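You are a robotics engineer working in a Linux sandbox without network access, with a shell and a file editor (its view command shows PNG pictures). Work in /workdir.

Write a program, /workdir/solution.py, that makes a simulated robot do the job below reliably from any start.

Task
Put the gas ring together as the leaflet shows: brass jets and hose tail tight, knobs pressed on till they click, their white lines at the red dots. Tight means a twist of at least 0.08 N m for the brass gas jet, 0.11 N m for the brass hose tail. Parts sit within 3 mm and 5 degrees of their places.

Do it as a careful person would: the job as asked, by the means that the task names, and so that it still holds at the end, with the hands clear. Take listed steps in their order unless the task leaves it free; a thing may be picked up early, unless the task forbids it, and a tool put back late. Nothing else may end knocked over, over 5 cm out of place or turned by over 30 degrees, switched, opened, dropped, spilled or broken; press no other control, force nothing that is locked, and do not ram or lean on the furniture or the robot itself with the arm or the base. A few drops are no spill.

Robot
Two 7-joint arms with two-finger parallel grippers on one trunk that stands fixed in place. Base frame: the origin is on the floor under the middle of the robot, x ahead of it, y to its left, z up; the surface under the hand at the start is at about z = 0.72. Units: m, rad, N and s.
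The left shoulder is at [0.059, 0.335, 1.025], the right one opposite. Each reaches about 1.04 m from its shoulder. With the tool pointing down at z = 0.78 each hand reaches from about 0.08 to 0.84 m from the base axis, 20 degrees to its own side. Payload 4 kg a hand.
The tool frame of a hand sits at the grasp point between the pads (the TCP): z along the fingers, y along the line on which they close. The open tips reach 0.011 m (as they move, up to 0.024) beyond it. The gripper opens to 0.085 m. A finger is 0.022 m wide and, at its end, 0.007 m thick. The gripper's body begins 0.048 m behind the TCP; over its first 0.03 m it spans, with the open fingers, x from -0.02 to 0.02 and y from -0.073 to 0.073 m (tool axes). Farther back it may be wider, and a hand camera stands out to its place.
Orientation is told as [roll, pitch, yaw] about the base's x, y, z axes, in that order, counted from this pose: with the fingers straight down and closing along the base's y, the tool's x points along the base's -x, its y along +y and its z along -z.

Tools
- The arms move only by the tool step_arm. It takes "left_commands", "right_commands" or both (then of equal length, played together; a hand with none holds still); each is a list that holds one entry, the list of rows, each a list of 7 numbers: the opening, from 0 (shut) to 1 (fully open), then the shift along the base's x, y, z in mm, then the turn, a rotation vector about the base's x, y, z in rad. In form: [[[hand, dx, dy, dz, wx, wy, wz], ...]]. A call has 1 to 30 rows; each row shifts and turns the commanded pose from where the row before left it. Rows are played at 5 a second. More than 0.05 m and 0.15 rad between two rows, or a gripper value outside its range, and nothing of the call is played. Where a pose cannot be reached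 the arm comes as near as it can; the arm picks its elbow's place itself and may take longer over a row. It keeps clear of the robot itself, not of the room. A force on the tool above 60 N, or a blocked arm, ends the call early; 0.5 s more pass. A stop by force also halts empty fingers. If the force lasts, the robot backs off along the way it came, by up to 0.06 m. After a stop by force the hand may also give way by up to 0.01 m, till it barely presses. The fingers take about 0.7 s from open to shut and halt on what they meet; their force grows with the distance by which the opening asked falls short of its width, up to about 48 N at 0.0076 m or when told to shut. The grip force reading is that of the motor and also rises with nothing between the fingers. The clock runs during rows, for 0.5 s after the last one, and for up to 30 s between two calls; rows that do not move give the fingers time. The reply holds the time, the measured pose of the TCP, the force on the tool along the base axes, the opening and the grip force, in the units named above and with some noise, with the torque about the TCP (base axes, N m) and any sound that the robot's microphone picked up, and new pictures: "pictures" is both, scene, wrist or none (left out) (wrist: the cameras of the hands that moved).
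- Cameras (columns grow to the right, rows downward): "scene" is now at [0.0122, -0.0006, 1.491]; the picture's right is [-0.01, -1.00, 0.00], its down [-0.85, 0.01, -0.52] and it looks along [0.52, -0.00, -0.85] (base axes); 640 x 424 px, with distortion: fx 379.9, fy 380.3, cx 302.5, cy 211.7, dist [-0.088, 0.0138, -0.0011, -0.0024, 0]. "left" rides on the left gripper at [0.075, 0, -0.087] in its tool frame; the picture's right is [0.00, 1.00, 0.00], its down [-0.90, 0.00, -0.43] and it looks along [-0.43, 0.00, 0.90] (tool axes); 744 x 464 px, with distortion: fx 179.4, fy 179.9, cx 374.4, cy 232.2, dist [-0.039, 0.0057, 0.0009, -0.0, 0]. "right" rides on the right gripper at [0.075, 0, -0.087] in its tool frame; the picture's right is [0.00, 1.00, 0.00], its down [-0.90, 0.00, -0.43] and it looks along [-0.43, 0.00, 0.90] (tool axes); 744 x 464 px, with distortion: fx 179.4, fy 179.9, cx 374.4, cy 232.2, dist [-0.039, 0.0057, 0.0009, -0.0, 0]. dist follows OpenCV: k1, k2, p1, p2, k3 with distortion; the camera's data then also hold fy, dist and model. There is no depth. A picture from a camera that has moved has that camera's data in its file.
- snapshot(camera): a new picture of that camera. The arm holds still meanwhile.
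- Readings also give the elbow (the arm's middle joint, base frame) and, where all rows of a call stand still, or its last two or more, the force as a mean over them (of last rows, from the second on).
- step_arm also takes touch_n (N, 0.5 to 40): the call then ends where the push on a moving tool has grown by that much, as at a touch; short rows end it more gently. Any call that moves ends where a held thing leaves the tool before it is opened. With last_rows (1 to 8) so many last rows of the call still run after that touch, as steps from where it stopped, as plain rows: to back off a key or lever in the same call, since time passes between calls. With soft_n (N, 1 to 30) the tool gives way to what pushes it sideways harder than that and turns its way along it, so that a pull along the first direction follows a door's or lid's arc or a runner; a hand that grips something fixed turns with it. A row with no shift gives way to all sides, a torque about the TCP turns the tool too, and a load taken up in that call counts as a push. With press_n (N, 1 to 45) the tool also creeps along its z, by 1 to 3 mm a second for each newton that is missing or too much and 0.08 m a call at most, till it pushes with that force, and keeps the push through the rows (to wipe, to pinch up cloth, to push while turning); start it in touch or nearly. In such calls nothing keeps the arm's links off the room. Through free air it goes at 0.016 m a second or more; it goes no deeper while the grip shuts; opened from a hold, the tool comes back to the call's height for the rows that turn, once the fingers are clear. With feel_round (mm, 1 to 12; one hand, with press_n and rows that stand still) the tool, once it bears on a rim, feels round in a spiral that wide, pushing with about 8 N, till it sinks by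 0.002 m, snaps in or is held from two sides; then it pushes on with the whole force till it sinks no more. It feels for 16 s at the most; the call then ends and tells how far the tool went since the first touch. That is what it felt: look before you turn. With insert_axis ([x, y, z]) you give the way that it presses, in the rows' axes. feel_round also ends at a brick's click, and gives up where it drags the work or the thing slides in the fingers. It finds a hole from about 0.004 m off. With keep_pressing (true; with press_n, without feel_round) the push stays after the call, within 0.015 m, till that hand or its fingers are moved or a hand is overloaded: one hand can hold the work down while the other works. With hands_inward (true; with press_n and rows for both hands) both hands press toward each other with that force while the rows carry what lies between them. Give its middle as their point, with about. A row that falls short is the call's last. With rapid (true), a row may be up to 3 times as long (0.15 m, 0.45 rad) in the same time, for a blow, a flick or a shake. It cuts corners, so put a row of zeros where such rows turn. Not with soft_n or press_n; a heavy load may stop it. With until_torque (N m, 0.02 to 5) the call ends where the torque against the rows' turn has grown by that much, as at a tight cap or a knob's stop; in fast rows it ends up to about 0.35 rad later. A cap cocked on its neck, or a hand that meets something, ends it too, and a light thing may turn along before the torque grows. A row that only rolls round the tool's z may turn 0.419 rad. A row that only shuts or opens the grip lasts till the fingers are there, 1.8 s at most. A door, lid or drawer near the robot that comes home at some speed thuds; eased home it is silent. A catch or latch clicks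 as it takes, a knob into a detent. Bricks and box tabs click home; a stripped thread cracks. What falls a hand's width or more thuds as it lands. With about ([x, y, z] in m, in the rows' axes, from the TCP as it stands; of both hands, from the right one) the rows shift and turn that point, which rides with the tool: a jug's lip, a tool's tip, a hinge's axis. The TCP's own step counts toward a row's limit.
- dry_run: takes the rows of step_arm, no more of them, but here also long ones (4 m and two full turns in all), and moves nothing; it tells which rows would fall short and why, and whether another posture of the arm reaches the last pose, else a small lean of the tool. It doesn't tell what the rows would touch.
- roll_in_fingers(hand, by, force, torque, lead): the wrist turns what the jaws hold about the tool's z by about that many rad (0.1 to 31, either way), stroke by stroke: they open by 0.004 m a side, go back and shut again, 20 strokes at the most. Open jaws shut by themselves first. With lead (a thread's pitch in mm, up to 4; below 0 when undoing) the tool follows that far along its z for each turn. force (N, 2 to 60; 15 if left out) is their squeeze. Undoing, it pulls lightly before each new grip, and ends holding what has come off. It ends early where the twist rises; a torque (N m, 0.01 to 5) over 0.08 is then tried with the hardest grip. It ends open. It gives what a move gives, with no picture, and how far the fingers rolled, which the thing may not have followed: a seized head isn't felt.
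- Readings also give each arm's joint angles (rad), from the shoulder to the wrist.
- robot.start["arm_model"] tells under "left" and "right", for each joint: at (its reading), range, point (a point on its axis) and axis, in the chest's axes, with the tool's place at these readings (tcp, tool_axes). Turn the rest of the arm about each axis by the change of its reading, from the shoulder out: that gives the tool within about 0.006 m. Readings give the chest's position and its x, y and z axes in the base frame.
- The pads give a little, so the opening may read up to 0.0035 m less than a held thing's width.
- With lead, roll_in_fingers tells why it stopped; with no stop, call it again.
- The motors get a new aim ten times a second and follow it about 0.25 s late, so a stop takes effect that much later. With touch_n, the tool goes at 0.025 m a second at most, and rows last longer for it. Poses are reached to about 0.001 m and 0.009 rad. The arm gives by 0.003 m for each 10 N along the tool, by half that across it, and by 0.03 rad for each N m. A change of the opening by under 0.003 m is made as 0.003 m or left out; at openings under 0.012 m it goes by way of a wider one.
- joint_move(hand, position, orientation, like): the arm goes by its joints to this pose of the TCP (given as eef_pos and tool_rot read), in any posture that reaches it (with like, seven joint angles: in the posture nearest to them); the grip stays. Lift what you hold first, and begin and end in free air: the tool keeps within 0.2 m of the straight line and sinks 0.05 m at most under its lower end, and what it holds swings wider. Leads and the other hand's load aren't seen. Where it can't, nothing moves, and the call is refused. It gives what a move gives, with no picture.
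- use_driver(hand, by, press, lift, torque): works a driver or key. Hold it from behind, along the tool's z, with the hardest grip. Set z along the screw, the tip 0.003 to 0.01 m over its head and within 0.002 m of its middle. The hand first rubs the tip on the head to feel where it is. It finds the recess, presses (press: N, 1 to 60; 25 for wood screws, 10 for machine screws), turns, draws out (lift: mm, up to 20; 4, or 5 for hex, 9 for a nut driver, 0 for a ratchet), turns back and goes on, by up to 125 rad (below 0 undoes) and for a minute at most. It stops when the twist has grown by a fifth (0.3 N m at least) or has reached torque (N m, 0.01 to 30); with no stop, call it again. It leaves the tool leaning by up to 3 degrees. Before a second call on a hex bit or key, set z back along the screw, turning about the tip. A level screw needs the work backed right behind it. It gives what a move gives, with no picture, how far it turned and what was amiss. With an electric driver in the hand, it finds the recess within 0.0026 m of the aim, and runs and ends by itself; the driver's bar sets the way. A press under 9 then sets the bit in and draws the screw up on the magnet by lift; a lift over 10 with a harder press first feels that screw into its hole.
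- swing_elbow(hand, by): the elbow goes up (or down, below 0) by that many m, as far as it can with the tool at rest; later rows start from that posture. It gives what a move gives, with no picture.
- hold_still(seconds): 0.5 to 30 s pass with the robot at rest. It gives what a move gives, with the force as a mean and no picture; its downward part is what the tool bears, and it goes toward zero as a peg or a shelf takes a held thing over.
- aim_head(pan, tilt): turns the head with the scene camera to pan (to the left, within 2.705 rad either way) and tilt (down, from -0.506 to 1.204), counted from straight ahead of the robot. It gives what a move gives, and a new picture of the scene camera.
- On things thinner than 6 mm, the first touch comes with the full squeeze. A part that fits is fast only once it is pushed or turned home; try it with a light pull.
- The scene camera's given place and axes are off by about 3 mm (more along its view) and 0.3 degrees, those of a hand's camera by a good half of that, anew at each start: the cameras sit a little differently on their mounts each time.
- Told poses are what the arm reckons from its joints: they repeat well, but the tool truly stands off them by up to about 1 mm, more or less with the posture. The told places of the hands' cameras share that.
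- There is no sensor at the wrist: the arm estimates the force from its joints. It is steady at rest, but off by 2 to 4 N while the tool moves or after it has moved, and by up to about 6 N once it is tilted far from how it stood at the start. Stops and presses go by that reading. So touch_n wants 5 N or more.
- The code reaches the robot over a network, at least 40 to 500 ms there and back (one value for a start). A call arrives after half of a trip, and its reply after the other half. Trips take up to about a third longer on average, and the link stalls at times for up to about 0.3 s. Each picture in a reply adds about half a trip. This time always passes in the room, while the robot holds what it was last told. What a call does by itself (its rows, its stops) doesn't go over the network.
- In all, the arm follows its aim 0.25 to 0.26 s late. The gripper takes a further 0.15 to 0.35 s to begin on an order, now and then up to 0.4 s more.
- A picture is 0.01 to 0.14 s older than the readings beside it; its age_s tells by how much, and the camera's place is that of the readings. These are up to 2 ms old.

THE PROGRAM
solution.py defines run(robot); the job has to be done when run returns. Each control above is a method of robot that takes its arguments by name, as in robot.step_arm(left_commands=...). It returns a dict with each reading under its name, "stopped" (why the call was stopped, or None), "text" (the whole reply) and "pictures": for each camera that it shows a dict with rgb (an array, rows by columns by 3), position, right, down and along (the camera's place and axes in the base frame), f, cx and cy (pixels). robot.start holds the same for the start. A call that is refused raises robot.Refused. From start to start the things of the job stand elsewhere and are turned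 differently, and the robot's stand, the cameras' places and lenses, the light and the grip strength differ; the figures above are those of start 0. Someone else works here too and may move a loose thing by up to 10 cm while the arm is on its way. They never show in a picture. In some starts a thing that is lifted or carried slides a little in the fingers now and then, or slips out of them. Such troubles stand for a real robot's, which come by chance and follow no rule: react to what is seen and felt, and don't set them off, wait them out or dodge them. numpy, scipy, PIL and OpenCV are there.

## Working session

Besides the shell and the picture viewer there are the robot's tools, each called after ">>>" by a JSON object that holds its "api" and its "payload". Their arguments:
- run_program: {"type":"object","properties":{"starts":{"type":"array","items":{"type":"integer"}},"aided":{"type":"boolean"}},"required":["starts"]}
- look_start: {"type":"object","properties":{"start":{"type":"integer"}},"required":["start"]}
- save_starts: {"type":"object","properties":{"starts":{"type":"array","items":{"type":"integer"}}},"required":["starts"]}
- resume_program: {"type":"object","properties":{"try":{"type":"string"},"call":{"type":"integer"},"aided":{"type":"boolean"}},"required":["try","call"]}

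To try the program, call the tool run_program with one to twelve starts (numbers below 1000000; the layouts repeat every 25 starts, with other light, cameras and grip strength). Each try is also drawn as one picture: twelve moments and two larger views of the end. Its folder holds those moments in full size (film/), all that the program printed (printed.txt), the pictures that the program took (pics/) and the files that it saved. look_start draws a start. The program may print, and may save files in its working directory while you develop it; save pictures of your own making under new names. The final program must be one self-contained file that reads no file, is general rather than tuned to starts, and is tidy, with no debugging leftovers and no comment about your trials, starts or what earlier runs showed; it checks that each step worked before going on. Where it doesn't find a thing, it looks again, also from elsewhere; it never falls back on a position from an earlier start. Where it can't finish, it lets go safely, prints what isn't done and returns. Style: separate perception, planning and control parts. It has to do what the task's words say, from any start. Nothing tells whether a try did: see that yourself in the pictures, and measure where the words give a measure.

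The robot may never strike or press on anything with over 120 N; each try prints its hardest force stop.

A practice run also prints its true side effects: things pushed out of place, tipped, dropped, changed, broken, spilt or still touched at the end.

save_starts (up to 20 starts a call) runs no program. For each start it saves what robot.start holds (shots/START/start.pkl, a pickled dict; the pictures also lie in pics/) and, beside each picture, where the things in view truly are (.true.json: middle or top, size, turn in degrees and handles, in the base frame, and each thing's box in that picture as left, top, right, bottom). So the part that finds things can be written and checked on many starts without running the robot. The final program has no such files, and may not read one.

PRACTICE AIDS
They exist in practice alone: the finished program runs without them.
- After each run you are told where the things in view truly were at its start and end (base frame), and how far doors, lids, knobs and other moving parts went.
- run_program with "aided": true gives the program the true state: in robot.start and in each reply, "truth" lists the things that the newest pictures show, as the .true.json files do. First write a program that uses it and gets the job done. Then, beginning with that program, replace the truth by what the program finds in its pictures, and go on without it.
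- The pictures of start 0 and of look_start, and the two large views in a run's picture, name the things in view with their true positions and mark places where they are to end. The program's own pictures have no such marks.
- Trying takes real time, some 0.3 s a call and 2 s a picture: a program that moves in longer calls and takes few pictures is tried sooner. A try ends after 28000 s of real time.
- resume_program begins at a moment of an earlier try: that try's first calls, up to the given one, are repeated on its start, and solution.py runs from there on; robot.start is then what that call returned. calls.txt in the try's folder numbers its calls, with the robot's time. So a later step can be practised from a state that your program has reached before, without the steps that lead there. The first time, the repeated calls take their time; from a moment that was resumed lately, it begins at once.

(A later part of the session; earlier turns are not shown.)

```bash
cd /workdir && ls dev dev/src runs
```

```text
dev:
P.py
c1.py
collect1.py
collect2.py
g1.py
k2.py
k3.py
kin.py
lib0.py
m1.py
m2.py
m3.py
m4.py
mount.py
p1.py
p2.py
p3.py
s1.py
src
t1.py
tab.py
util.py
v

dev/src:
a_model.py
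b_perception.py

runs:
002_start1
004_start1
005_start2
006_start2
007_start2
008_start2
009_start2
010_start3
011_start0
011_start17
011_start19
011_start4
```

```bash
cd /workdir && cat dev/src/a_model.py
```

```text
"""Puts the two-burner table gas ring together in the order of its leaflet.

Model       shapes of the parts, the stove and the gripper; the bench as a height map
Perception  camera calibration, finding the stove and the parts, fitting their outlines
Planning    arm kinematics, grasps, regrasps, viewpoints and free paths
Control     moving, gripping, lowering, pressing and screwing with one arm
Job         the steps of the leaflet, each one checked before the next

Units are m, rad and N unless a name or a comment says mm.
"""
import itertools
from dataclasses import dataclass

import cv2
import numpy as np
from scipy import ndimage
from scipy.optimize import least_squares
from scipy.spatial.transform import Rotation

# ======================================================================================
# Model
# ======================================================================================

MM = 0.001
X, Y, Z = np.eye(3)
SIDES = {"left": 1, "right": -1}
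TOOL_DOWN = np.diag([-1.0, 1.0, -1.0])


def unit(v):
    return v / np.maximum(np.linalg.norm(v, axis=-1, keepdims=True), 1e-12)


def turn(vector):
    """Rotation matrix of a rotation vector."""
    return cv2.Rodrigues(np.asarray(vector, float))[0]


def turn_of(matrix):
    """Rotation vector of a rotation matrix."""
    return Rotation.from_matrix(matrix).as_rotvec()


def angle_between(a, b):
    return np.arctan2(np.linalg.norm(np.cross(a, b)), a @ b)


def swing(a, b):
    """Rotation vector of the shortest turn from direction a to direction b."""
    axis = np.cross(a, b)
    if np.linalg.norm(axis) < 1e-9:
        axis = np.cross(a, X if abs(a[0]) < 0.9 else Y)
    return unit(axis) * angle_between(a, b)


def heading(angle):
    return np.array([np.cos(angle), np.sin(angle), 0.0])


def wrap(angle, period=2 * np.pi):
    return (angle + period / 2) % period - period / 2


def box_points(low, high, step):
    """Points on the faces of a box."""
    axes = [np.linspace(a, b, int(np.ceil((b - a) / step)) + 1) for a, b in zip(low, high)]
    grid = np.stack(np.meshgrid(*axes), -1).reshape(-1, 3)
    return grid[(np.isclose(grid, low) | np.isclose(grid, high)).any(1)]


@dataclass(frozen=True, eq=False)
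class Pose:
    """A place p and axes R (as columns)."""
    p: np.ndarray
    R: np.ndarray

    def __matmul__(self, other):
        return Pose(self.p + self.R @ other.p, self.R @ other.R)

    @property
    def z(self):
        return self.R[:, 2]

    @property
    def yaw(self):
        return np.arctan2(self.R[1, 0] - self.R[0, 1], self.R[0, 0] + self.R[1, 1])

    @property
    def tilt(self):
        return angle_between(self.z, Z)

    def inverse(self):
        return Pose(-self.R.T @ self.p, self.R.T)

    def world(self, points):
        return points @ self.R.T + self.p

    def local(self, points):
        return (points - self.p) @ self.R

    def shifted(self, shift):
        return Pose(self.p + shift, self.R)

    def turned(self, vector, about):
        R = turn(vector)
        return Pose(about + R @ (self.p - about), R @ self.R)


def upright(p, yaw=0.0):
    return Pose(np.asarray(p, float), turn(Z * yaw))


class Shape:
    """A solid made of a turned section and of boxes, all given in mm.

    The section lists (radius, height) corners counter-clockwise; a box is a pair of opposite
    corners. The shape keeps a cloud of surface points and samples of all its edges, each with
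    its direction and the normals of the two faces that meet there. `repeat` is the turn about
    the axis after which it looks the same again (None: any turn).
    """
    CELL = 0.25 * MM
    GRAIN = 1.3 * MM

    def __init__(self, name, material, section=(), boxes=(), repeat=None):
        self.name, self.material, self.repeat = name, material, repeat
        self.section = np.reshape(section, (-1, 2)) * MM
        self.boxes = np.sort(np.reshape(boxes, (-1, 2, 3)), 1) * MM
        self.radius, turned_height = self.section.max(0, initial=0)
        self.height = self.boxes[..., 2].max(initial=turned_height)
        self.middle = Z * self.height / 2
        self.size = np.hypot(np.abs(self.boxes[..., :2]).max(initial=self.radius), self.height / 2)
        self._solid = np.zeros((int(turned_height / self.CELL) + 4, int(self.radius / self.CELL) + 3), np.uint8)
        self._edges, self._cloud = [], []
        if len(self.section):
            self._add_section()
        for low, high in self.boxes:
            self._add_box(low, high)
        self.cloud = np.concatenate(self._cloud)
        _, first = np.unique(np.round(self.cloud / (self.size / 10)), axis=0, return_index=True)
        self.sparse = self.cloud[first]
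        self.edge, self.along, self.normal_a, self.normal_b = map(np.concatenate, zip(*self._edges))
        self.sharp = (self.normal_a * self.normal_b).sum(1) < np.cos(np.radians(35))

    def _add_section(self):
        cv2.fillPoly(self._solid, [np.round(self.section / self.CELL + (0, 1)).astype(np.int32)], 1)
        step = np.clip(self.radius / 7, 1.6 * MM, 6 * MM)
        following = np.roll(self.section, -1, 0)
        ways = unit(following - self.section)
        normals = ways[:, ::-1] * (1, -1)
        facets, half_facet = np.radians(np.arange(0, 360, 6)), np.radians(3)

        def spun(rz, angles):
            return np.stack([rz[0] * np.cos(angles), rz[0] * np.sin(angles), np.full(len(angles), rz[1])], 1)

        def circle(radius, spacing):
            return np.linspace(0, 2 * np.pi, max(8, int(2 * np.pi * radius / spacing)), endpoint=False)

        for k, (a, b) in enumerate(zip(self.section, following)):
            length = np.linalg.norm(b - a)
            if a[0] > MM:
                angles = circle(a[0], step)
                self._edges.append((spun(a, angles), spun((1, 0), angles + np.pi / 2),
                                    spun(normals[k - 1], angles), spun(normals[k], angles)))
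            if normals[k][0] > 0.3 and a[0] > MM:
                count = max(1, round(length / step))
                for share in (np.arange(count) + 0.5) / count:
                    self._edges.append((spun(a + share * (b - a), facets), spun(ways[k], facets),
                                        spun(normals[k], facets - half_facet), spun(normals[k], facets + half_facet)))
            for point in np.linspace(a, b, int(length / self.GRAIN) + 2):
                self._cloud.append(spun(point, circle(point[0], self.GRAIN)))

    def _add_box(self, low, high):
        self._cloud.append(box_points(low, high, self.GRAIN))
        for i, side_a, side_b in itertools.product(range(3), (-1, 1), (-1, 1)):
            way, a, b = np.eye(3)[i], side_a * np.eye(3)[i - 1], side_b * np.eye(3)[i - 2]
            count = max(1, round((high - low)[i] / (self.size / 13)))
            shares = ((np.arange(count) + 0.5) / count - 0.5)[:, None]
            points = (low + high) / 2 + (high - low) * (shares * way + (a + b) / 2)
            self._edges.append([np.broadcast_to(v, points.shape) for v in (points, way, a, b)])

    def contains(self, points):
        x, y, z = np.moveaxis(points, -1, 0)
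        row = np.clip(z / self.CELL + 1.5, 0, self._solid.shape[0] - 1).astype(int)
        column = np.minimum(np.sqrt(x * x + y * y) / self.CELL + 0.5, self._solid.shape[1] - 1).astype(int)
        inside = self._solid[row, column] > 0
        for low, high in self.boxes:
            inside |= (x > low[0]) & (x < high[0]) & (y > low[1]) & (y < high[1]) & (z > low[2]) & (z < high[2])
        return inside


def four_times(boxes):
    """The boxes and their copies a quarter, a half and three quarters of a turn round z."""
    return [np.array(box) @ turn(Z * k * np.pi / 2).T for k in range(4) for box in boxes]


# The parts, each with z up as it is fitted and its foot at z = 0. The knob's line points along +x.
JET = Shape("gas jet", "brass", [(3.2, 0), (9.5, 0), (9.5, 13.5), (1.1, 18), (0, 18), (0, 8), (3.2, 8)])
TAIL = Shape("hose tail", "brass", [(4.2, 0), (11, 0), (11, 12.5), (5.2, 16.5), (5.2, 32), (3.8, 36), (0, 36),
                                    (0, 8), (4.2, 8)])
KNOB = Shape("knob", "dark", [(3.5, 0), (16.5, 0), (14.8, 18.8), (0, 20), (0, 9), (3.5, 9)], repeat=2 * np.pi)
DISH = Shape("drip ring", "steel", [(18.6, 0), (39, 0), (50.2, 12.5), (50.2, 15), (46, 15), (37.6, 3.5), (18.6, 3.5)])
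THROAT = Shape("burner throat", "dark", [(11.5, 0), (16.5, 0), (16.5, 30), (22.8, 30), (22.8, 33), (15.5, 33),
                                         (15.5, 38), (11.5, 38)])
LARGE_CROWN = Shape("large flame crown", "brass", [(16, 0), (30, 0), (30, 12), (16, 12)])
SMALL_CROWN = Shape("small flame crown", "brass", [(16, 0), (23.5, 0), (23.5, 12), (16, 12)])
LARGE_CAP = Shape("large burner cap", "dark", [(0, 0), (15.5, 0), (15.5, 6), (29, 6), (29, 12.5), (0, 15)])
SMALL_CAP = Shape("small burner cap", "dark", [(0, 0), (15.5, 0), (15.5, 6), (22.5, 6), (22.5, 12.5), (0, 15)])
SUPPORT = Shape("pan support", "dark", [(65.8, 0), (72, 0), (72, 9.5), (65.8, 9.5)],
                four_times([[(66, -3, 9.5), (72, 3, 56)], [(34, -3, 56), (72, 3, 66)]]), repeat=np.pi / 2)
INVENTORY = {JET: 2, TAIL: 1, KNOB: 2, DISH: 2, THROAT: 2, LARGE_CROWN: 1, SMALL_CROWN: 1,
             LARGE_CAP: 1, SMALL_CAP: 1, SUPPORT: 2}

# The stove's frame lies in the middle of its top plate, x away from the knobs, y to the left.
STOVE_CASE = Shape("stove", "white", boxes=[[(-102, -180, -42), (102, 180, 0)]])
BURNER_POST = Shape("post", "steel", [(0, 0), (18, 0), (18, 4), (11, 4), (11, 14), (3, 14), (3, 21), (0, 21)])
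BURNER_RIM = Shape("rim", "white", [(58, 0), (64.5, 0), (64.5, 5.5), (58, 5.5)])
SPINDLE = Shape("spindle", "steel", [(0, 0), (10.5, 0), (10.5, 3), (3.5, 3), (3.5, 12), (0, 12)])
INLET = Shape("inlet", "brass", [(0, 0), (8.5, 0), (8.5, 5), (4, 5), (4, 12), (0, 12)])
BURNER_AT = {side: np.array([24, 97 * sign, 0]) * MM for side, sign in SIDES.items()}
SPINDLE_AT = {side: np.array([-75, 48.5 * sign, 0]) * MM for side, sign in SIDES.items()}
INLET_AT = np.array([82, 0, 0]) * MM
RED_DOTS = np.array([at + 26 * MM * Y for at in SPINDLE_AT.values()])
STOVE_HEIGHT = 42 * MM

# The board under the stove, the table under the board, and the leaflet that leans behind.
BOARD = Shape("board", "wood", boxes=[[(-145, -440, -10), (145, 440, 0)]])
BOARD_HEIGHT = 10 * MM
TABLE_HALF_WIDTH = 0.6
TABLE_MARGIN = 0.05
LEAFLET = Shape("leaflet", "white", boxes=[[(0, -210, 0), (2, 210, 297)]])
LEAFLET_LEAN = np.radians(26.5)
ROUGH_TABLE_Z = 0.72


@dataclass(eq=False)
class Body:
    """A shape where it was last seen. `score` tells how well its outline met the pictures."""
    shape: Shape
    pose: Pose
    score: float = 1.0
    fitted: bool = False

    @property
    def middle(self):
        return self.pose.world(self.shape.middle)


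def stove_bodies(stove):
    pieces = [(STOVE_CASE, np.zeros(3)), (INLET, INLET_AT)]
    for side in SIDES:
        pieces += [(BURNER_POST, BURNER_AT[side]), (BURNER_RIM, BURNER_AT[side]), (SPINDLE, SPINDLE_AT[side])]
    return [Body(shape, stove @ upright(at)) for shape, at in pieces]


def tip_reach(width):
    """How far the fingertips stand beyond the TCP at this opening: they swing on their links."""
    return 0.011 + np.sqrt(0.0575 ** 2 - (0.037 - (0.085 - width) / 2) ** 2) - 0.044


def hand_pieces(width):
    """The fingers and the palm as prisms: (half width along x, corners in the tool's y and z)."""
    gap, tip = width / 2, tip_reach(width)
    knuckle = 0.062 + 0.26 * gap
    finger = [(0.011, [(gap, tip), (gap + 0.007, tip), (gap + 0.013, tip - 0.006), (gap + 0.013, tip - 0.04),
                       (gap, tip - 0.04)]),
              (0.02, [(gap, tip - 0.038), (gap + 0.013, tip - 0.036), (0.022, -0.085), (0.004, -0.085)]),
              (0.014, [(gap + 0.01, tip - 0.034), (gap + 0.03, tip - 0.038), (knuckle, -0.062), (knuckle, -0.1),
                       (0.02, -0.1)])]
    pieces = [(half, np.array(corners) * (sign, 1)) for half, corners in finger for sign in (1, -1)]
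    return pieces + [(0.02, np.array([(-0.02, -0.048), (0.02, -0.048), (0.04, -0.075), (-0.04, -0.075)]))]


def prism_points(half, corners, step):
    """Points on the sides of a prism along x."""
    rim = np.concatenate([np.linspace(a, b, int(np.linalg.norm(b - a) / step) + 2)[:-1]
                          for a, b in zip(corners, np.roll(corners, -1, 0))])
    return np.concatenate([np.insert(rim, 0, x, 1) for x in np.linspace(-half, half, int(2 * half / step) + 2)])


class Terrain:
    """A height map of everything solid on the bench."""
    CELL = 1.5 * MM
    LOW, HIGH = np.array([0.2, -0.9]), np.array([1.2, 0.9])

    def __init__(self, floor, bodies=()):
        """`floor` is a level, or another terrain to build on."""
        size = np.ceil((self.HIGH - self.LOW) / self.CELL).astype(int)
        self.top = floor.top.copy() if isinstance(floor, Terrain) else np.full(size, floor, np.float32)
        self._grown = {0: self.top}
        for body in bodies:
            points = body.pose.world(body.shape.cloud)
            np.maximum.at(self.top, self._cells(points), points[:, 2].astype(np.float32))

    def _cells(self, points):
        return tuple(np.clip((points[..., k] - self.LOW[k]) / self.CELL, 0, self.top.shape[k] - 1).astype(int)
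                     for k in (0, 1))

    def height(self, points, margin=0.0):
        """The highest solid within `margin` of each point's place in plan."""
        reach = int(round(margin / self.CELL))
        if reach not in self._grown:
            disc = cv2.getStructuringElement(cv2.MORPH_ELLIPSE, (2 * reach + 1,) * 2)
            self._grown[reach] = cv2.dilate(self.top, disc)
        return self._grown[reach][self._cells(points)]

    def gap(self, points, margin=0.0):
        """The least height of a set of points (the last but one axis) over the terrain."""
        return (points[..., 2] - self.height(points, margin)).min(-1)

    def shows(self, points, eye):
        """Which points have a free line to the eye."""
        steps = np.geomspace(0.006, 0.12, 16)[:, None]
        return self.gap(points[..., None, :] + steps * unit(eye - points)[..., None, :]) > -2 * MM

    def rest(self, shape, pose):
        """The pose moved up or down till the shape stands on the terrain."""
        return pose.shifted(-Z * self.gap(pose.world(shape.sparse)))
```

```bash
cd /workdir && cat dev/src/b_perception.py; cat dev/P.py; cat dev/t1.py
```

```text
# ======================================================================================
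# Perception
# ======================================================================================

CAMERA_AT = np.array([0.075, 0.0, -0.087])
# From relative changes of red, green and blue to changes of brightness, yellowness and redness.
COLOUR_AXES = np.float32([[0.3, 0.5, 0.2], [0.9, 0.9, -1.8], [1.5, -1.5, 0.0]]).T
# How a material differs from what lies around it, in brightness and yellowness.
MATERIAL_CONTRAST = {"brass": (0.0, 1.0), "dark": (-0.6, -0.6), "steel": (0.0, -1.0)}
ANY_MOVE = np.eye(6)
FLAT_MOVE = ANY_MOVE[:, [0, 1, 5]]


class View:
    """A picture with the place of its camera. A hand's camera hangs on the tool's reading."""

    def __init__(self, picture, tool=None, opening=0.0, mount=np.zeros(6)):
        self.colour = cv2.GaussianBlur(np.asarray(picture["rgb"], np.float32)[..., :3], (0, 0), 0.7) + 10
        self.focal = np.array([picture["f"], picture.get("fy", picture["f"])])
        self.centre = np.array([picture["cx"], picture["cy"]])
        self.lens = np.array(picture.get("dist", np.zeros(5)), float)
        u, _, vt = np.linalg.svd(np.array([picture["right"], picture["down"], picture["along"]]).T)
        self.pose = Pose(np.array(picture["position"], float), u @ vt)
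        self.told_axes, self.tool = self.pose.R, tool
        self.blind = np.zeros(self.colour.shape[:2], np.uint8)
        if tool is not None:
            self.set_mount(mount)
            for half, corners in hand_pieces(np.clip(opening, 0, 0.085)):
                outline = self.project(tool.world(prism_points(half, corners, 0.01)))
                cv2.fillConvexPoly(self.blind, cv2.convexHull(np.round(outline).astype(np.int32)), 1)
        self.blind[[0, -1]] = self.blind[:, [0, -1]] = 1
        self.blind = cv2.dilate(self.blind, np.ones((7, 7), np.uint8))

    def set_mount(self, mount):
        """Applies a correction of the camera's seat: a shift in tool axes, then a turn."""
        self.pose = Pose(self.tool.world(CAMERA_AT + mount[:3]), self.told_axes @ turn(mount[3:]))

    def project(self, points):
        x, y, z = np.moveaxis(self.pose.local(points), -1, 0)
        z = np.maximum(z, np.sqrt(x * x + y * y) / 3 + 1e-9)
        x, y = x / z, y / z
        k1, k2, p1, p2, k3 = self.lens
        r2 = x * x + y * y
        scale = 1 + r2 * (k1 + r2 * (k2 + r2 * k3)) + 2 * (p1 * y + p2 * x)
        return np.stack([x * scale + p2 * r2, y * scale + p1 * r2], -1) * self.focal + self.centre

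    def sees(self, points, terrain=None):
        """Which points lie in the picture and are hidden neither by the hand nor by the terrain."""
        column, row = np.moveaxis(np.round(self.project(points)).astype(int), -1, 0)
        rows, columns = self.blind.shape
        seen = self.blind[np.clip(row, 0, rows - 1), np.clip(column, 0, columns - 1)] == 0
        return seen if terrain is None else seen & terrain.shows(points, self.pose.p)

    def sample(self, grid):
        """The colours at a two-dimensional array of points."""
        return cv2.remap(self.colour, self.project(grid).astype(np.float32), None, cv2.INTER_LINEAR,
                         borderMode=cv2.BORDER_REPLICATE)

    def pixel_size(self, points):
        return np.linalg.norm(points - self.pose.p, axis=-1) / self.focal[0]


def level_grid(low, high, z, step):
    x, y = np.meshgrid(np.arange(low[0], high[0], step), np.arange(low[1], high[1], step), indexing="ij")
    return np.dstack([x, y, np.full(x.shape, z)])


def peaks(response, spacing, count):
    """Indices of the strongest local maxima above zero."""
    found = np.argwhere((response == ndimage.maximum_filter(response, spacing)) & (response > 0))
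    return [tuple(k) for k in sorted(found, key=lambda k: -response[tuple(k)])[:count]]


# ---------------------------------------------------------------- the stove and its red dots

def red_dots(view, low, high, z, count=6):
    """Small red spots on white that lie on the level z within a rectangle."""
    step = 0.5 * MM if max(np.subtract(high, low)[:2]) < 0.1 else 1.5 * MM
    grid = level_grid(low, high, z, step)
    colour = view.sample(grid)
    red = (colour[..., 0] - colour[..., 1]) / ndimage.gaussian_filter(colour[..., 1], 5 * MM / step)
    spot, around = ndimage.gaussian_filter(red, 1.5 * MM / step), ndimage.gaussian_filter(red, 6 * MM / step)
    dots = []
    for k in peaks((spot - around - 0.04) * view.sees(grid), int(10 * MM / step), count):
        centre = grid[k]
        for _ in range(2):
            patch = level_grid(centre - 8.5 * MM, centre + 8.6 * MM, z, 0.5 * MM)
            distance, rgb = np.linalg.norm(patch - centre, axis=2), view.sample(patch)
            rim = rgb[np.abs(distance - 7.5 * MM) < MM]
            white = np.median(rim, 0)
            weight = rgb[..., 0] / white[0] - rgb[..., 1] / white[1]
            weight = np.clip(weight - 0.3 * weight.max(), 0, None) * (distance < 7 * MM) + 1e-9
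            centre = np.tensordot(weight, patch, 2) / weight.sum()
        plain = white[2] > 0.72 * white[0] and np.percentile(rim[:, 1], 10) > 0.7 * white[1]
        if plain and view.sees(patch[distance < 5 * MM]).all():
            dots.append(centre)
    return dots


def stove_from_dots(left, right):
    yaw = np.arctan2(right[0] - left[0], left[1] - right[1])
    return upright((left + right) / 2 - turn(Z * yaw) @ RED_DOTS.mean(0), yaw)


def find_stove(views, z):
    """The stove's pose from its pair of red dots anywhere on the bench, or None."""
    spacing, poses = np.linalg.norm(RED_DOTS[0] - RED_DOTS[1]), []
    for view in views:
        dots = red_dots(view, view.pose.p - 0.35, view.pose.p + 0.35, z, 12)
        poses += [stove_from_dots(a, b) for a, b in itertools.permutations(dots, 2)
                  if a[1] - b[1] > spacing / 2 and abs(np.linalg.norm(a - b) - spacing) < 0.006]
    if not poses:
        return None
    return max(poses, key=lambda pose: sum(np.linalg.norm(pose.p - other.p) < 0.015 for other in poses))


def dot_near(view, place, reach=0.012):
    dots = red_dots(view, place - reach, place + reach, place[2], 1)
    return dots[0] if dots else None


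def track_stove(view, stove, terrain):
    """The stove's pose as this view shows it: unchanged where no dot is in sight, None where it is gone."""
    places = stove.world(RED_DOTS)
    ring = np.array([heading(a) for a in np.arange(8) * np.pi / 4]) * 0.008
    shown = [view.sees(place + ring, terrain).all() and view.pixel_size(place) < 1.5 * MM for place in places]
    dots = [dot_near(view, place) if is_shown else None for place, is_shown in zip(places, shown)]
    shifts = [dot - place for dot, place in zip(dots, places) if dot is not None]
    if len(shifts) == 2:
        return stove_from_dots(*dots)
    if shifts:
        return stove.shifted(shifts[0])
    return None if any(shown) else stove


def calibrate(views, stove):
    """A hand camera's seat, and the stove's pose as that arm sees it, from views of the dots."""
    places = stove.world(RED_DOTS)
    sightings = [(view, k, dot_near(view, places[k])) for view in views for k in (0, 1)]
    sightings = [(view, k, view.project(dot)) for view, k, dot in sightings if dot is not None]
    if len(sightings) < 6:
        return None

    def dots_of(x):
        return upright(stove.p + x[6:9] * MM, stove.yaw + x[9] * 0.01)

    def misses(x):
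        for view in views:
            view.set_mount(x[:6] * MM)
        dots = dots_of(x).world(RED_DOTS)
        pixels = [(view.project(dots[k]) - pixel) / 0.2 for view, k, pixel in sightings]
        return np.concatenate(pixels + [x[:3] / 1.2, x[3:6] / 2])

    solution = least_squares(misses, np.zeros(10), loss="soft_l1").x
    misses(solution)
    return solution[:6] * MM, dots_of(solution)


# ---------------------------------------------------------------- outlines

def outline(shape, pose, view, terrain):
    """The edge samples that a view shows: points, outward normals, and which bound the silhouette."""
    rays = pose.local(view.pose.p) - shape.edge
    front_a, front_b = (shape.normal_a * rays).sum(1) > 0, (shape.normal_b * rays).sum(1) > 0
    k = np.flatnonzero((front_a != front_b) | (front_a & shape.sharp))
    rays, outward = unit(rays[k]), unit(shape.normal_a[k] + shape.normal_b[k])
    normals = unit(np.cross(shape.along[k], rays))
    normals *= np.sign((normals * outward).sum(1))[:, None]
    start = (shape.edge[k] + 0.5 * MM * outward)[:, None]
    along_ray = np.linspace(MM, 2 * shape.size, 24)[:, None] * rays[:, None]
    points = pose.world(shape.edge[k])
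    shown = ~shape.contains(start + along_ray).any(1) & view.sees(points, terrain)
    outer = (front_a != front_b)[k] & ~shape.contains(start - along_ray).any(1)
    return points[shown], normals[shown] @ pose.R.T, outer[shown]


def edge_profiles(shape, pose, view, terrain, span):
    """How likely the picture has the shape's edge at each offset across each outline sample."""
    points, normals, outer = outline(shape, pose, view, terrain)
    if len(points) < 4:
        return None
    pixel = view.pixel_size(points)
    offsets = np.maximum(1.6 * span, 3 * pixel)[:, None] * np.linspace(-1, 1, 25)
    colour = view.sample(points[:, None] + offsets[..., None] * normals[:, None])
    colour = (colour / colour.mean(1, keepdims=True)) @ COLOUR_AXES
    slope = (colour[:, 2:] - colour[:, :-2]) * (pixel / (offsets[:, 2] - offsets[:, 0]))[:, None, None]
    if shape.material in MATERIAL_CONTRAST:
        wrong_way = (slope[..., :2] * MATERIAL_CONTRAST[shape.material] > 0) & outer[:, None, None]
        slope[..., :2] *= np.where(wrong_way, 0.35, 1)
    strength = np.linalg.norm(slope, axis=2) + 1e-6
    likely = (strength / strength.max(1, keepdims=True)) ** 4 * strength / (strength + 0.05)
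    return points, normals, outer, pixel, offsets[:, 1:-1], likely


def fit(shape, pose, views, terrain=None, moves=ANY_MOVE, spans=(6, 3, 1.5, 1)):
    """Moves the shape till its outlines lie on the edges in all views. Spans are search widths in mm."""
    score = 0.0
    for span in np.array(spans) * MM:
        found = [p for p in (edge_profiles(shape, pose, view, terrain, span) for view in views) if p]
        if not found:
            return Body(shape, pose, 0.0)
        points, normals, outer, pixel, offsets, likely = map(np.concatenate, zip(*found))
        middle = pose.world(shape.middle)
        effect = np.hstack([normals, np.cross(points - middle, normals) / shape.size]) @ moves
        trust = np.where(outer, 1, 0.5) * (MM / pixel) ** 2
        step = np.zeros(moves.shape[1])
        for narrowing in (1, 0.8, 0.6, 0.5):
            width = np.maximum(span * narrowing, 0.7 * pixel)[:, None]
            pull = likely * np.exp(-0.5 * ((offsets - (effect @ step)[:, None]) / width) ** 2) + 1e-12
            wanted, weight = (pull * offsets).sum(1) / pull.sum(1), trust * pull.max(1)
            normal = effect.T @ (effect * weight[:, None]) + 0.002 * weight.sum() * np.eye(len(step))
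            step = np.linalg.solve(normal, effect.T @ (weight * wanted))
        step = moves @ step
        pose = pose.turned(step[3:] / shape.size, middle).shifted(step[:3])
        counted = np.where(outer, 1, 0.3)
        score = (counted * pull.max(1)).sum() / (counted.sum() + 10)
    return Body(shape, pose, score)


def best_views(shape, pose, views, terrain, count):
    """The views that show most of a shape from nearest."""
    points = pose.world(shape.sparse[::len(shape.sparse) // 40])
    worth = [view.sees(points, terrain).mean() ** 2 / view.pixel_size(pose.p) for view in views]
    return [views[k] for k in np.argsort(worth)[::-1][:count] if worth[k] > 0.1 * max(worth)]


def with_spin(shape, pose, views):
    """The pose turned about its axis so that the knob's white line or the support's arms match."""
    if shape is KNOB:
        marks, sign = np.linspace((0.004, 0, 0.0202), (0.013, 0, 0.0196), 10), 1
    elif shape is SUPPORT:
        marks, sign = np.concatenate([np.linspace(*box, 8) for box in shape.boxes]), -1
    else:
        return pose, 0.0
    angles = np.arange(0, shape.repeat, np.radians(1))
    grid = pose.world(np.array([marks @ turn(Z * angle).T for angle in angles]))
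    total, weight = np.zeros(len(angles)), np.full(len(angles), 1e-9)
    for view in views:
        brightness = np.log(view.sample(grid).mean(2))
        shown = view.sees(grid) / view.pixel_size(pose.p) ** 2
        total += (shown * (brightness - np.median(brightness, 0))).sum(1)
        weight += shown.sum(1)
    match = sign * total / weight
    match -= ndimage.gaussian_filter1d(match, 25, mode="wrap")
    match = ndimage.gaussian_filter1d(match, 4 if shape is KNOB else 2, mode="wrap")
    return pose @ upright(np.zeros(3), angles[match.argmax()]), match.max()


# ---------------------------------------------------------------- finding parts

def contrast_map(views, grid, terrain):
    """Brightness and yellowness on a level, against the surroundings, averaged over the views."""
    total, weight = np.zeros(grid.shape[:2] + (2,)), np.full(grid.shape[:2], 1e-9)
    for view in views:
        pixel = view.pixel_size(grid)
        shown = view.sees(grid) & (pixel < 2.6 * MM) & (terrain.height(grid) < grid[..., 2])
        shown[shown] = terrain.shows(grid[shown], view.pose.p)
        if shown.sum() < 100:
            continue
        colour = np.log(view.sample(grid)) @ COLOUR_AXES[:, :2]
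        plain = shown.astype(np.float32)
        for _ in range(2):
            around = cv2.blur(colour * plain[..., None], (55, 55)) / (cv2.blur(plain, (55, 55))[..., None] + 1e-6)
            plain = (shown / (1 + ((colour - around) ** 2).sum(2) / 0.1)).astype(np.float32)
        share = shown / (pixel / MM) ** 3
        total += share[..., None] * np.clip(colour - around, -1, 1)
        weight += share
    return total / (weight[..., None] + 0.02)


def likely_places(shape, contrast, grid, count):
    """Where the shape's ground plan best matches the contrast of its material."""
    step = grid[1, 0, 0] - grid[0, 0, 0]
    reach = int((shape.radius + 0.012) / step)
    radius = np.hypot(*np.mgrid[-reach:reach + 1, -reach:reach + 1]) * step
    hole = shape.section[:, 0].min() if shape.radius > 1.5 * shape.height or shape is SUPPORT else 0
    inside = (radius >= hole) & (radius <= shape.radius)
    outside = ~inside & (radius < shape.radius + 0.012) & (radius > hole - 0.012)
    kernel = inside / inside.sum() - outside / outside.sum()
    response = cv2.filter2D(contrast @ MATERIAL_CONTRAST[shape.material], -1, kernel)
    return [grid[k] for k in peaks(response - 0.03, int(0.018 / step), count)]


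def likely_stances(shape):
    """Ways in which a part may stand: upright, propped up, lying or upside down."""
    tilts = [(0, 1), (8 if shape is SUPPORT else 25, 6)]
    if shape.height > shape.radius:
        tilts.append((100 if shape is TAIL else 85, 12))
    tilts.append((180, 1))
    return [turn(heading(2 * np.pi * k / count) * np.radians(tilt)) for tilt, count in tilts for k in range(count)]


def recognise(shape, place, views, terrain):
    """The best pose of a shape with its middle near `place`, from all stances."""
    views = best_views(shape, terrain.rest(shape, upright(place)), views, terrain, 6)
    trials = []
    for R in likely_stances(shape):
        pose, _ = with_spin(shape, terrain.rest(shape, Pose(place - R @ shape.middle, R)), views)
        trials.append(fit(shape, pose, views[:3], terrain, spans=(7, 3)))
    trials.sort(key=lambda body: -body.score)
    finals = [fit(shape, with_spin(shape, body.pose, views)[0], views, terrain, spans=(4, 2, 1, 1)) for body in trials[:4]]
    return max(finals, key=lambda body: body.score)
# dev helpers on top of the sources
import sys,pickle,time,glob,os; sys.path.insert(0,'/workdir/dev')
for f in sorted(glob.glob('/workdir/dev/src/*.py')): exec(compile(open(f).read(),f,'exec'))
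import util
np.set_printoptions(precision=2,suppress=True,linewidth=200)
def mkview(e,mount=np.zeros(6),bias=np.zeros(3)):
    h=e['hand']; r=e['read']
    if h=='scene': v=View(e['pic'])
    else: v=View(e['pic'],Pose(np.array(r[h+'_eef_pos'])-bias,Rotation.from_euler('xyz',r[h+'_tool_rot']).as_matrix()@TOOL_DOWN),r[h+'_opening'],mount)
    v.tag=e['tag']; v.side=h; v.rgb=e['pic']['rgb']; return v
def shape_of(t): return ([s for s in INVENTORY if s.name in t['name']] or [None])[0]
def load(path,verbose=False):
    L=pickle.load(open(path,'rb')); T={}
    for e in L:
        for t in e['truth'] or []:
            if 'size' in t: T[(t['name'],tuple(t['centre']))]=t
    V=[mkview(e) for e in L]; st=find_stove([v for v in V if v.tag=='survey0'],.772); cal={}
    for h in SIDES: cal[h]=calibrate([v for v in V if v.side==h and v.tag=='cal'],st)
    if verbose: print('stove',st.p*1000,[(h,c[0]*1000,c[1].p*1000,round(np.degrees(c[1].yaw),2)) for h,c in cal.items()])
    st=cal['left'][1]
    V=[mkview(e,cal[e['hand']][0],cal[e['hand']][1].p-st.p) if e['hand'] in cal else mkview(e) for e in L]
    board=Body(BOARD,st@upright([-.038,0,-STOVE_HEIGHT])); ter=Terrain(st.p[2]-STOVE_HEIGHT-BOARD_HEIGHT,[board]+stove_bodies(st))
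    return V,[t for t in T.values() if shape_of(t)],st,ter,T
def cam(s):
    c=util.Cam.__new__(util.Cam); c.p=s.pose.p; c.R=s.pose.R.T; c.K=np.array([[s.focal[0],0,s.centre[0]],[0,s.focal[1],s.centre[1]],[0,0,1]]); c.D=s.lens; c.rgb=getattr(s,'rgb',None)
    if c.rgb is None: c.rgb=np.clip(s.colour-10,0,255).astype(np.uint8)
    return c
def overlay(b,v,ter=None,px=200,pad=.008,txt=None):
    im,pr=util.view(cam(v),b.middle,b.shape.size+pad,px,gam=.8); P,n,outer=outline(b.shape,b.pose,v,ter)
    util.draw(im,pr(P[outer]),(0,255,0)); util.draw(im,pr(P[~outer]),(255,0,255))
    if txt: cv2.putText(im,txt,(2,12),0,.42,(255,255,255))
    return im
exec(open('dev/P.py').read())
ims=[]
for s in sys.argv[1:]:
    t0=time.time(); V,T,st,ter,_=load(f'runs/011_start{s}/log.pkl',True); V=[v for v in V if v.tag.startswith('survey') or v.tag=='cal']; t1=time.time()
    grid=level_grid((.44,st.p[1]-.57),(.92,st.p[1]+.57),.74,.002); C=contrast_map(V,grid,ter); print('load %.1f map %.1f'%(t1-t0,time.time()-t1))
    ims.append(np.clip(128+np.dstack([-C[...,1],C[...,0],C[...,1]])*150,0,255).astype(np.uint8)[::-1,::-1])
    for sh in INVENTORY:
        pl=likely_places(sh,C,grid,14); out=[]
        for t in T:
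            if shape_of(t) is sh:
                d=[np.linalg.norm(p[:2]-t['centre'][:2]) for p in pl]; out.append((int(np.argmin(d)),round(float(min(d))*1000,1)))
        print(sh.name,out,end='; ')
    print()
util.grid(ims,2,'dev/v/a.png')
```

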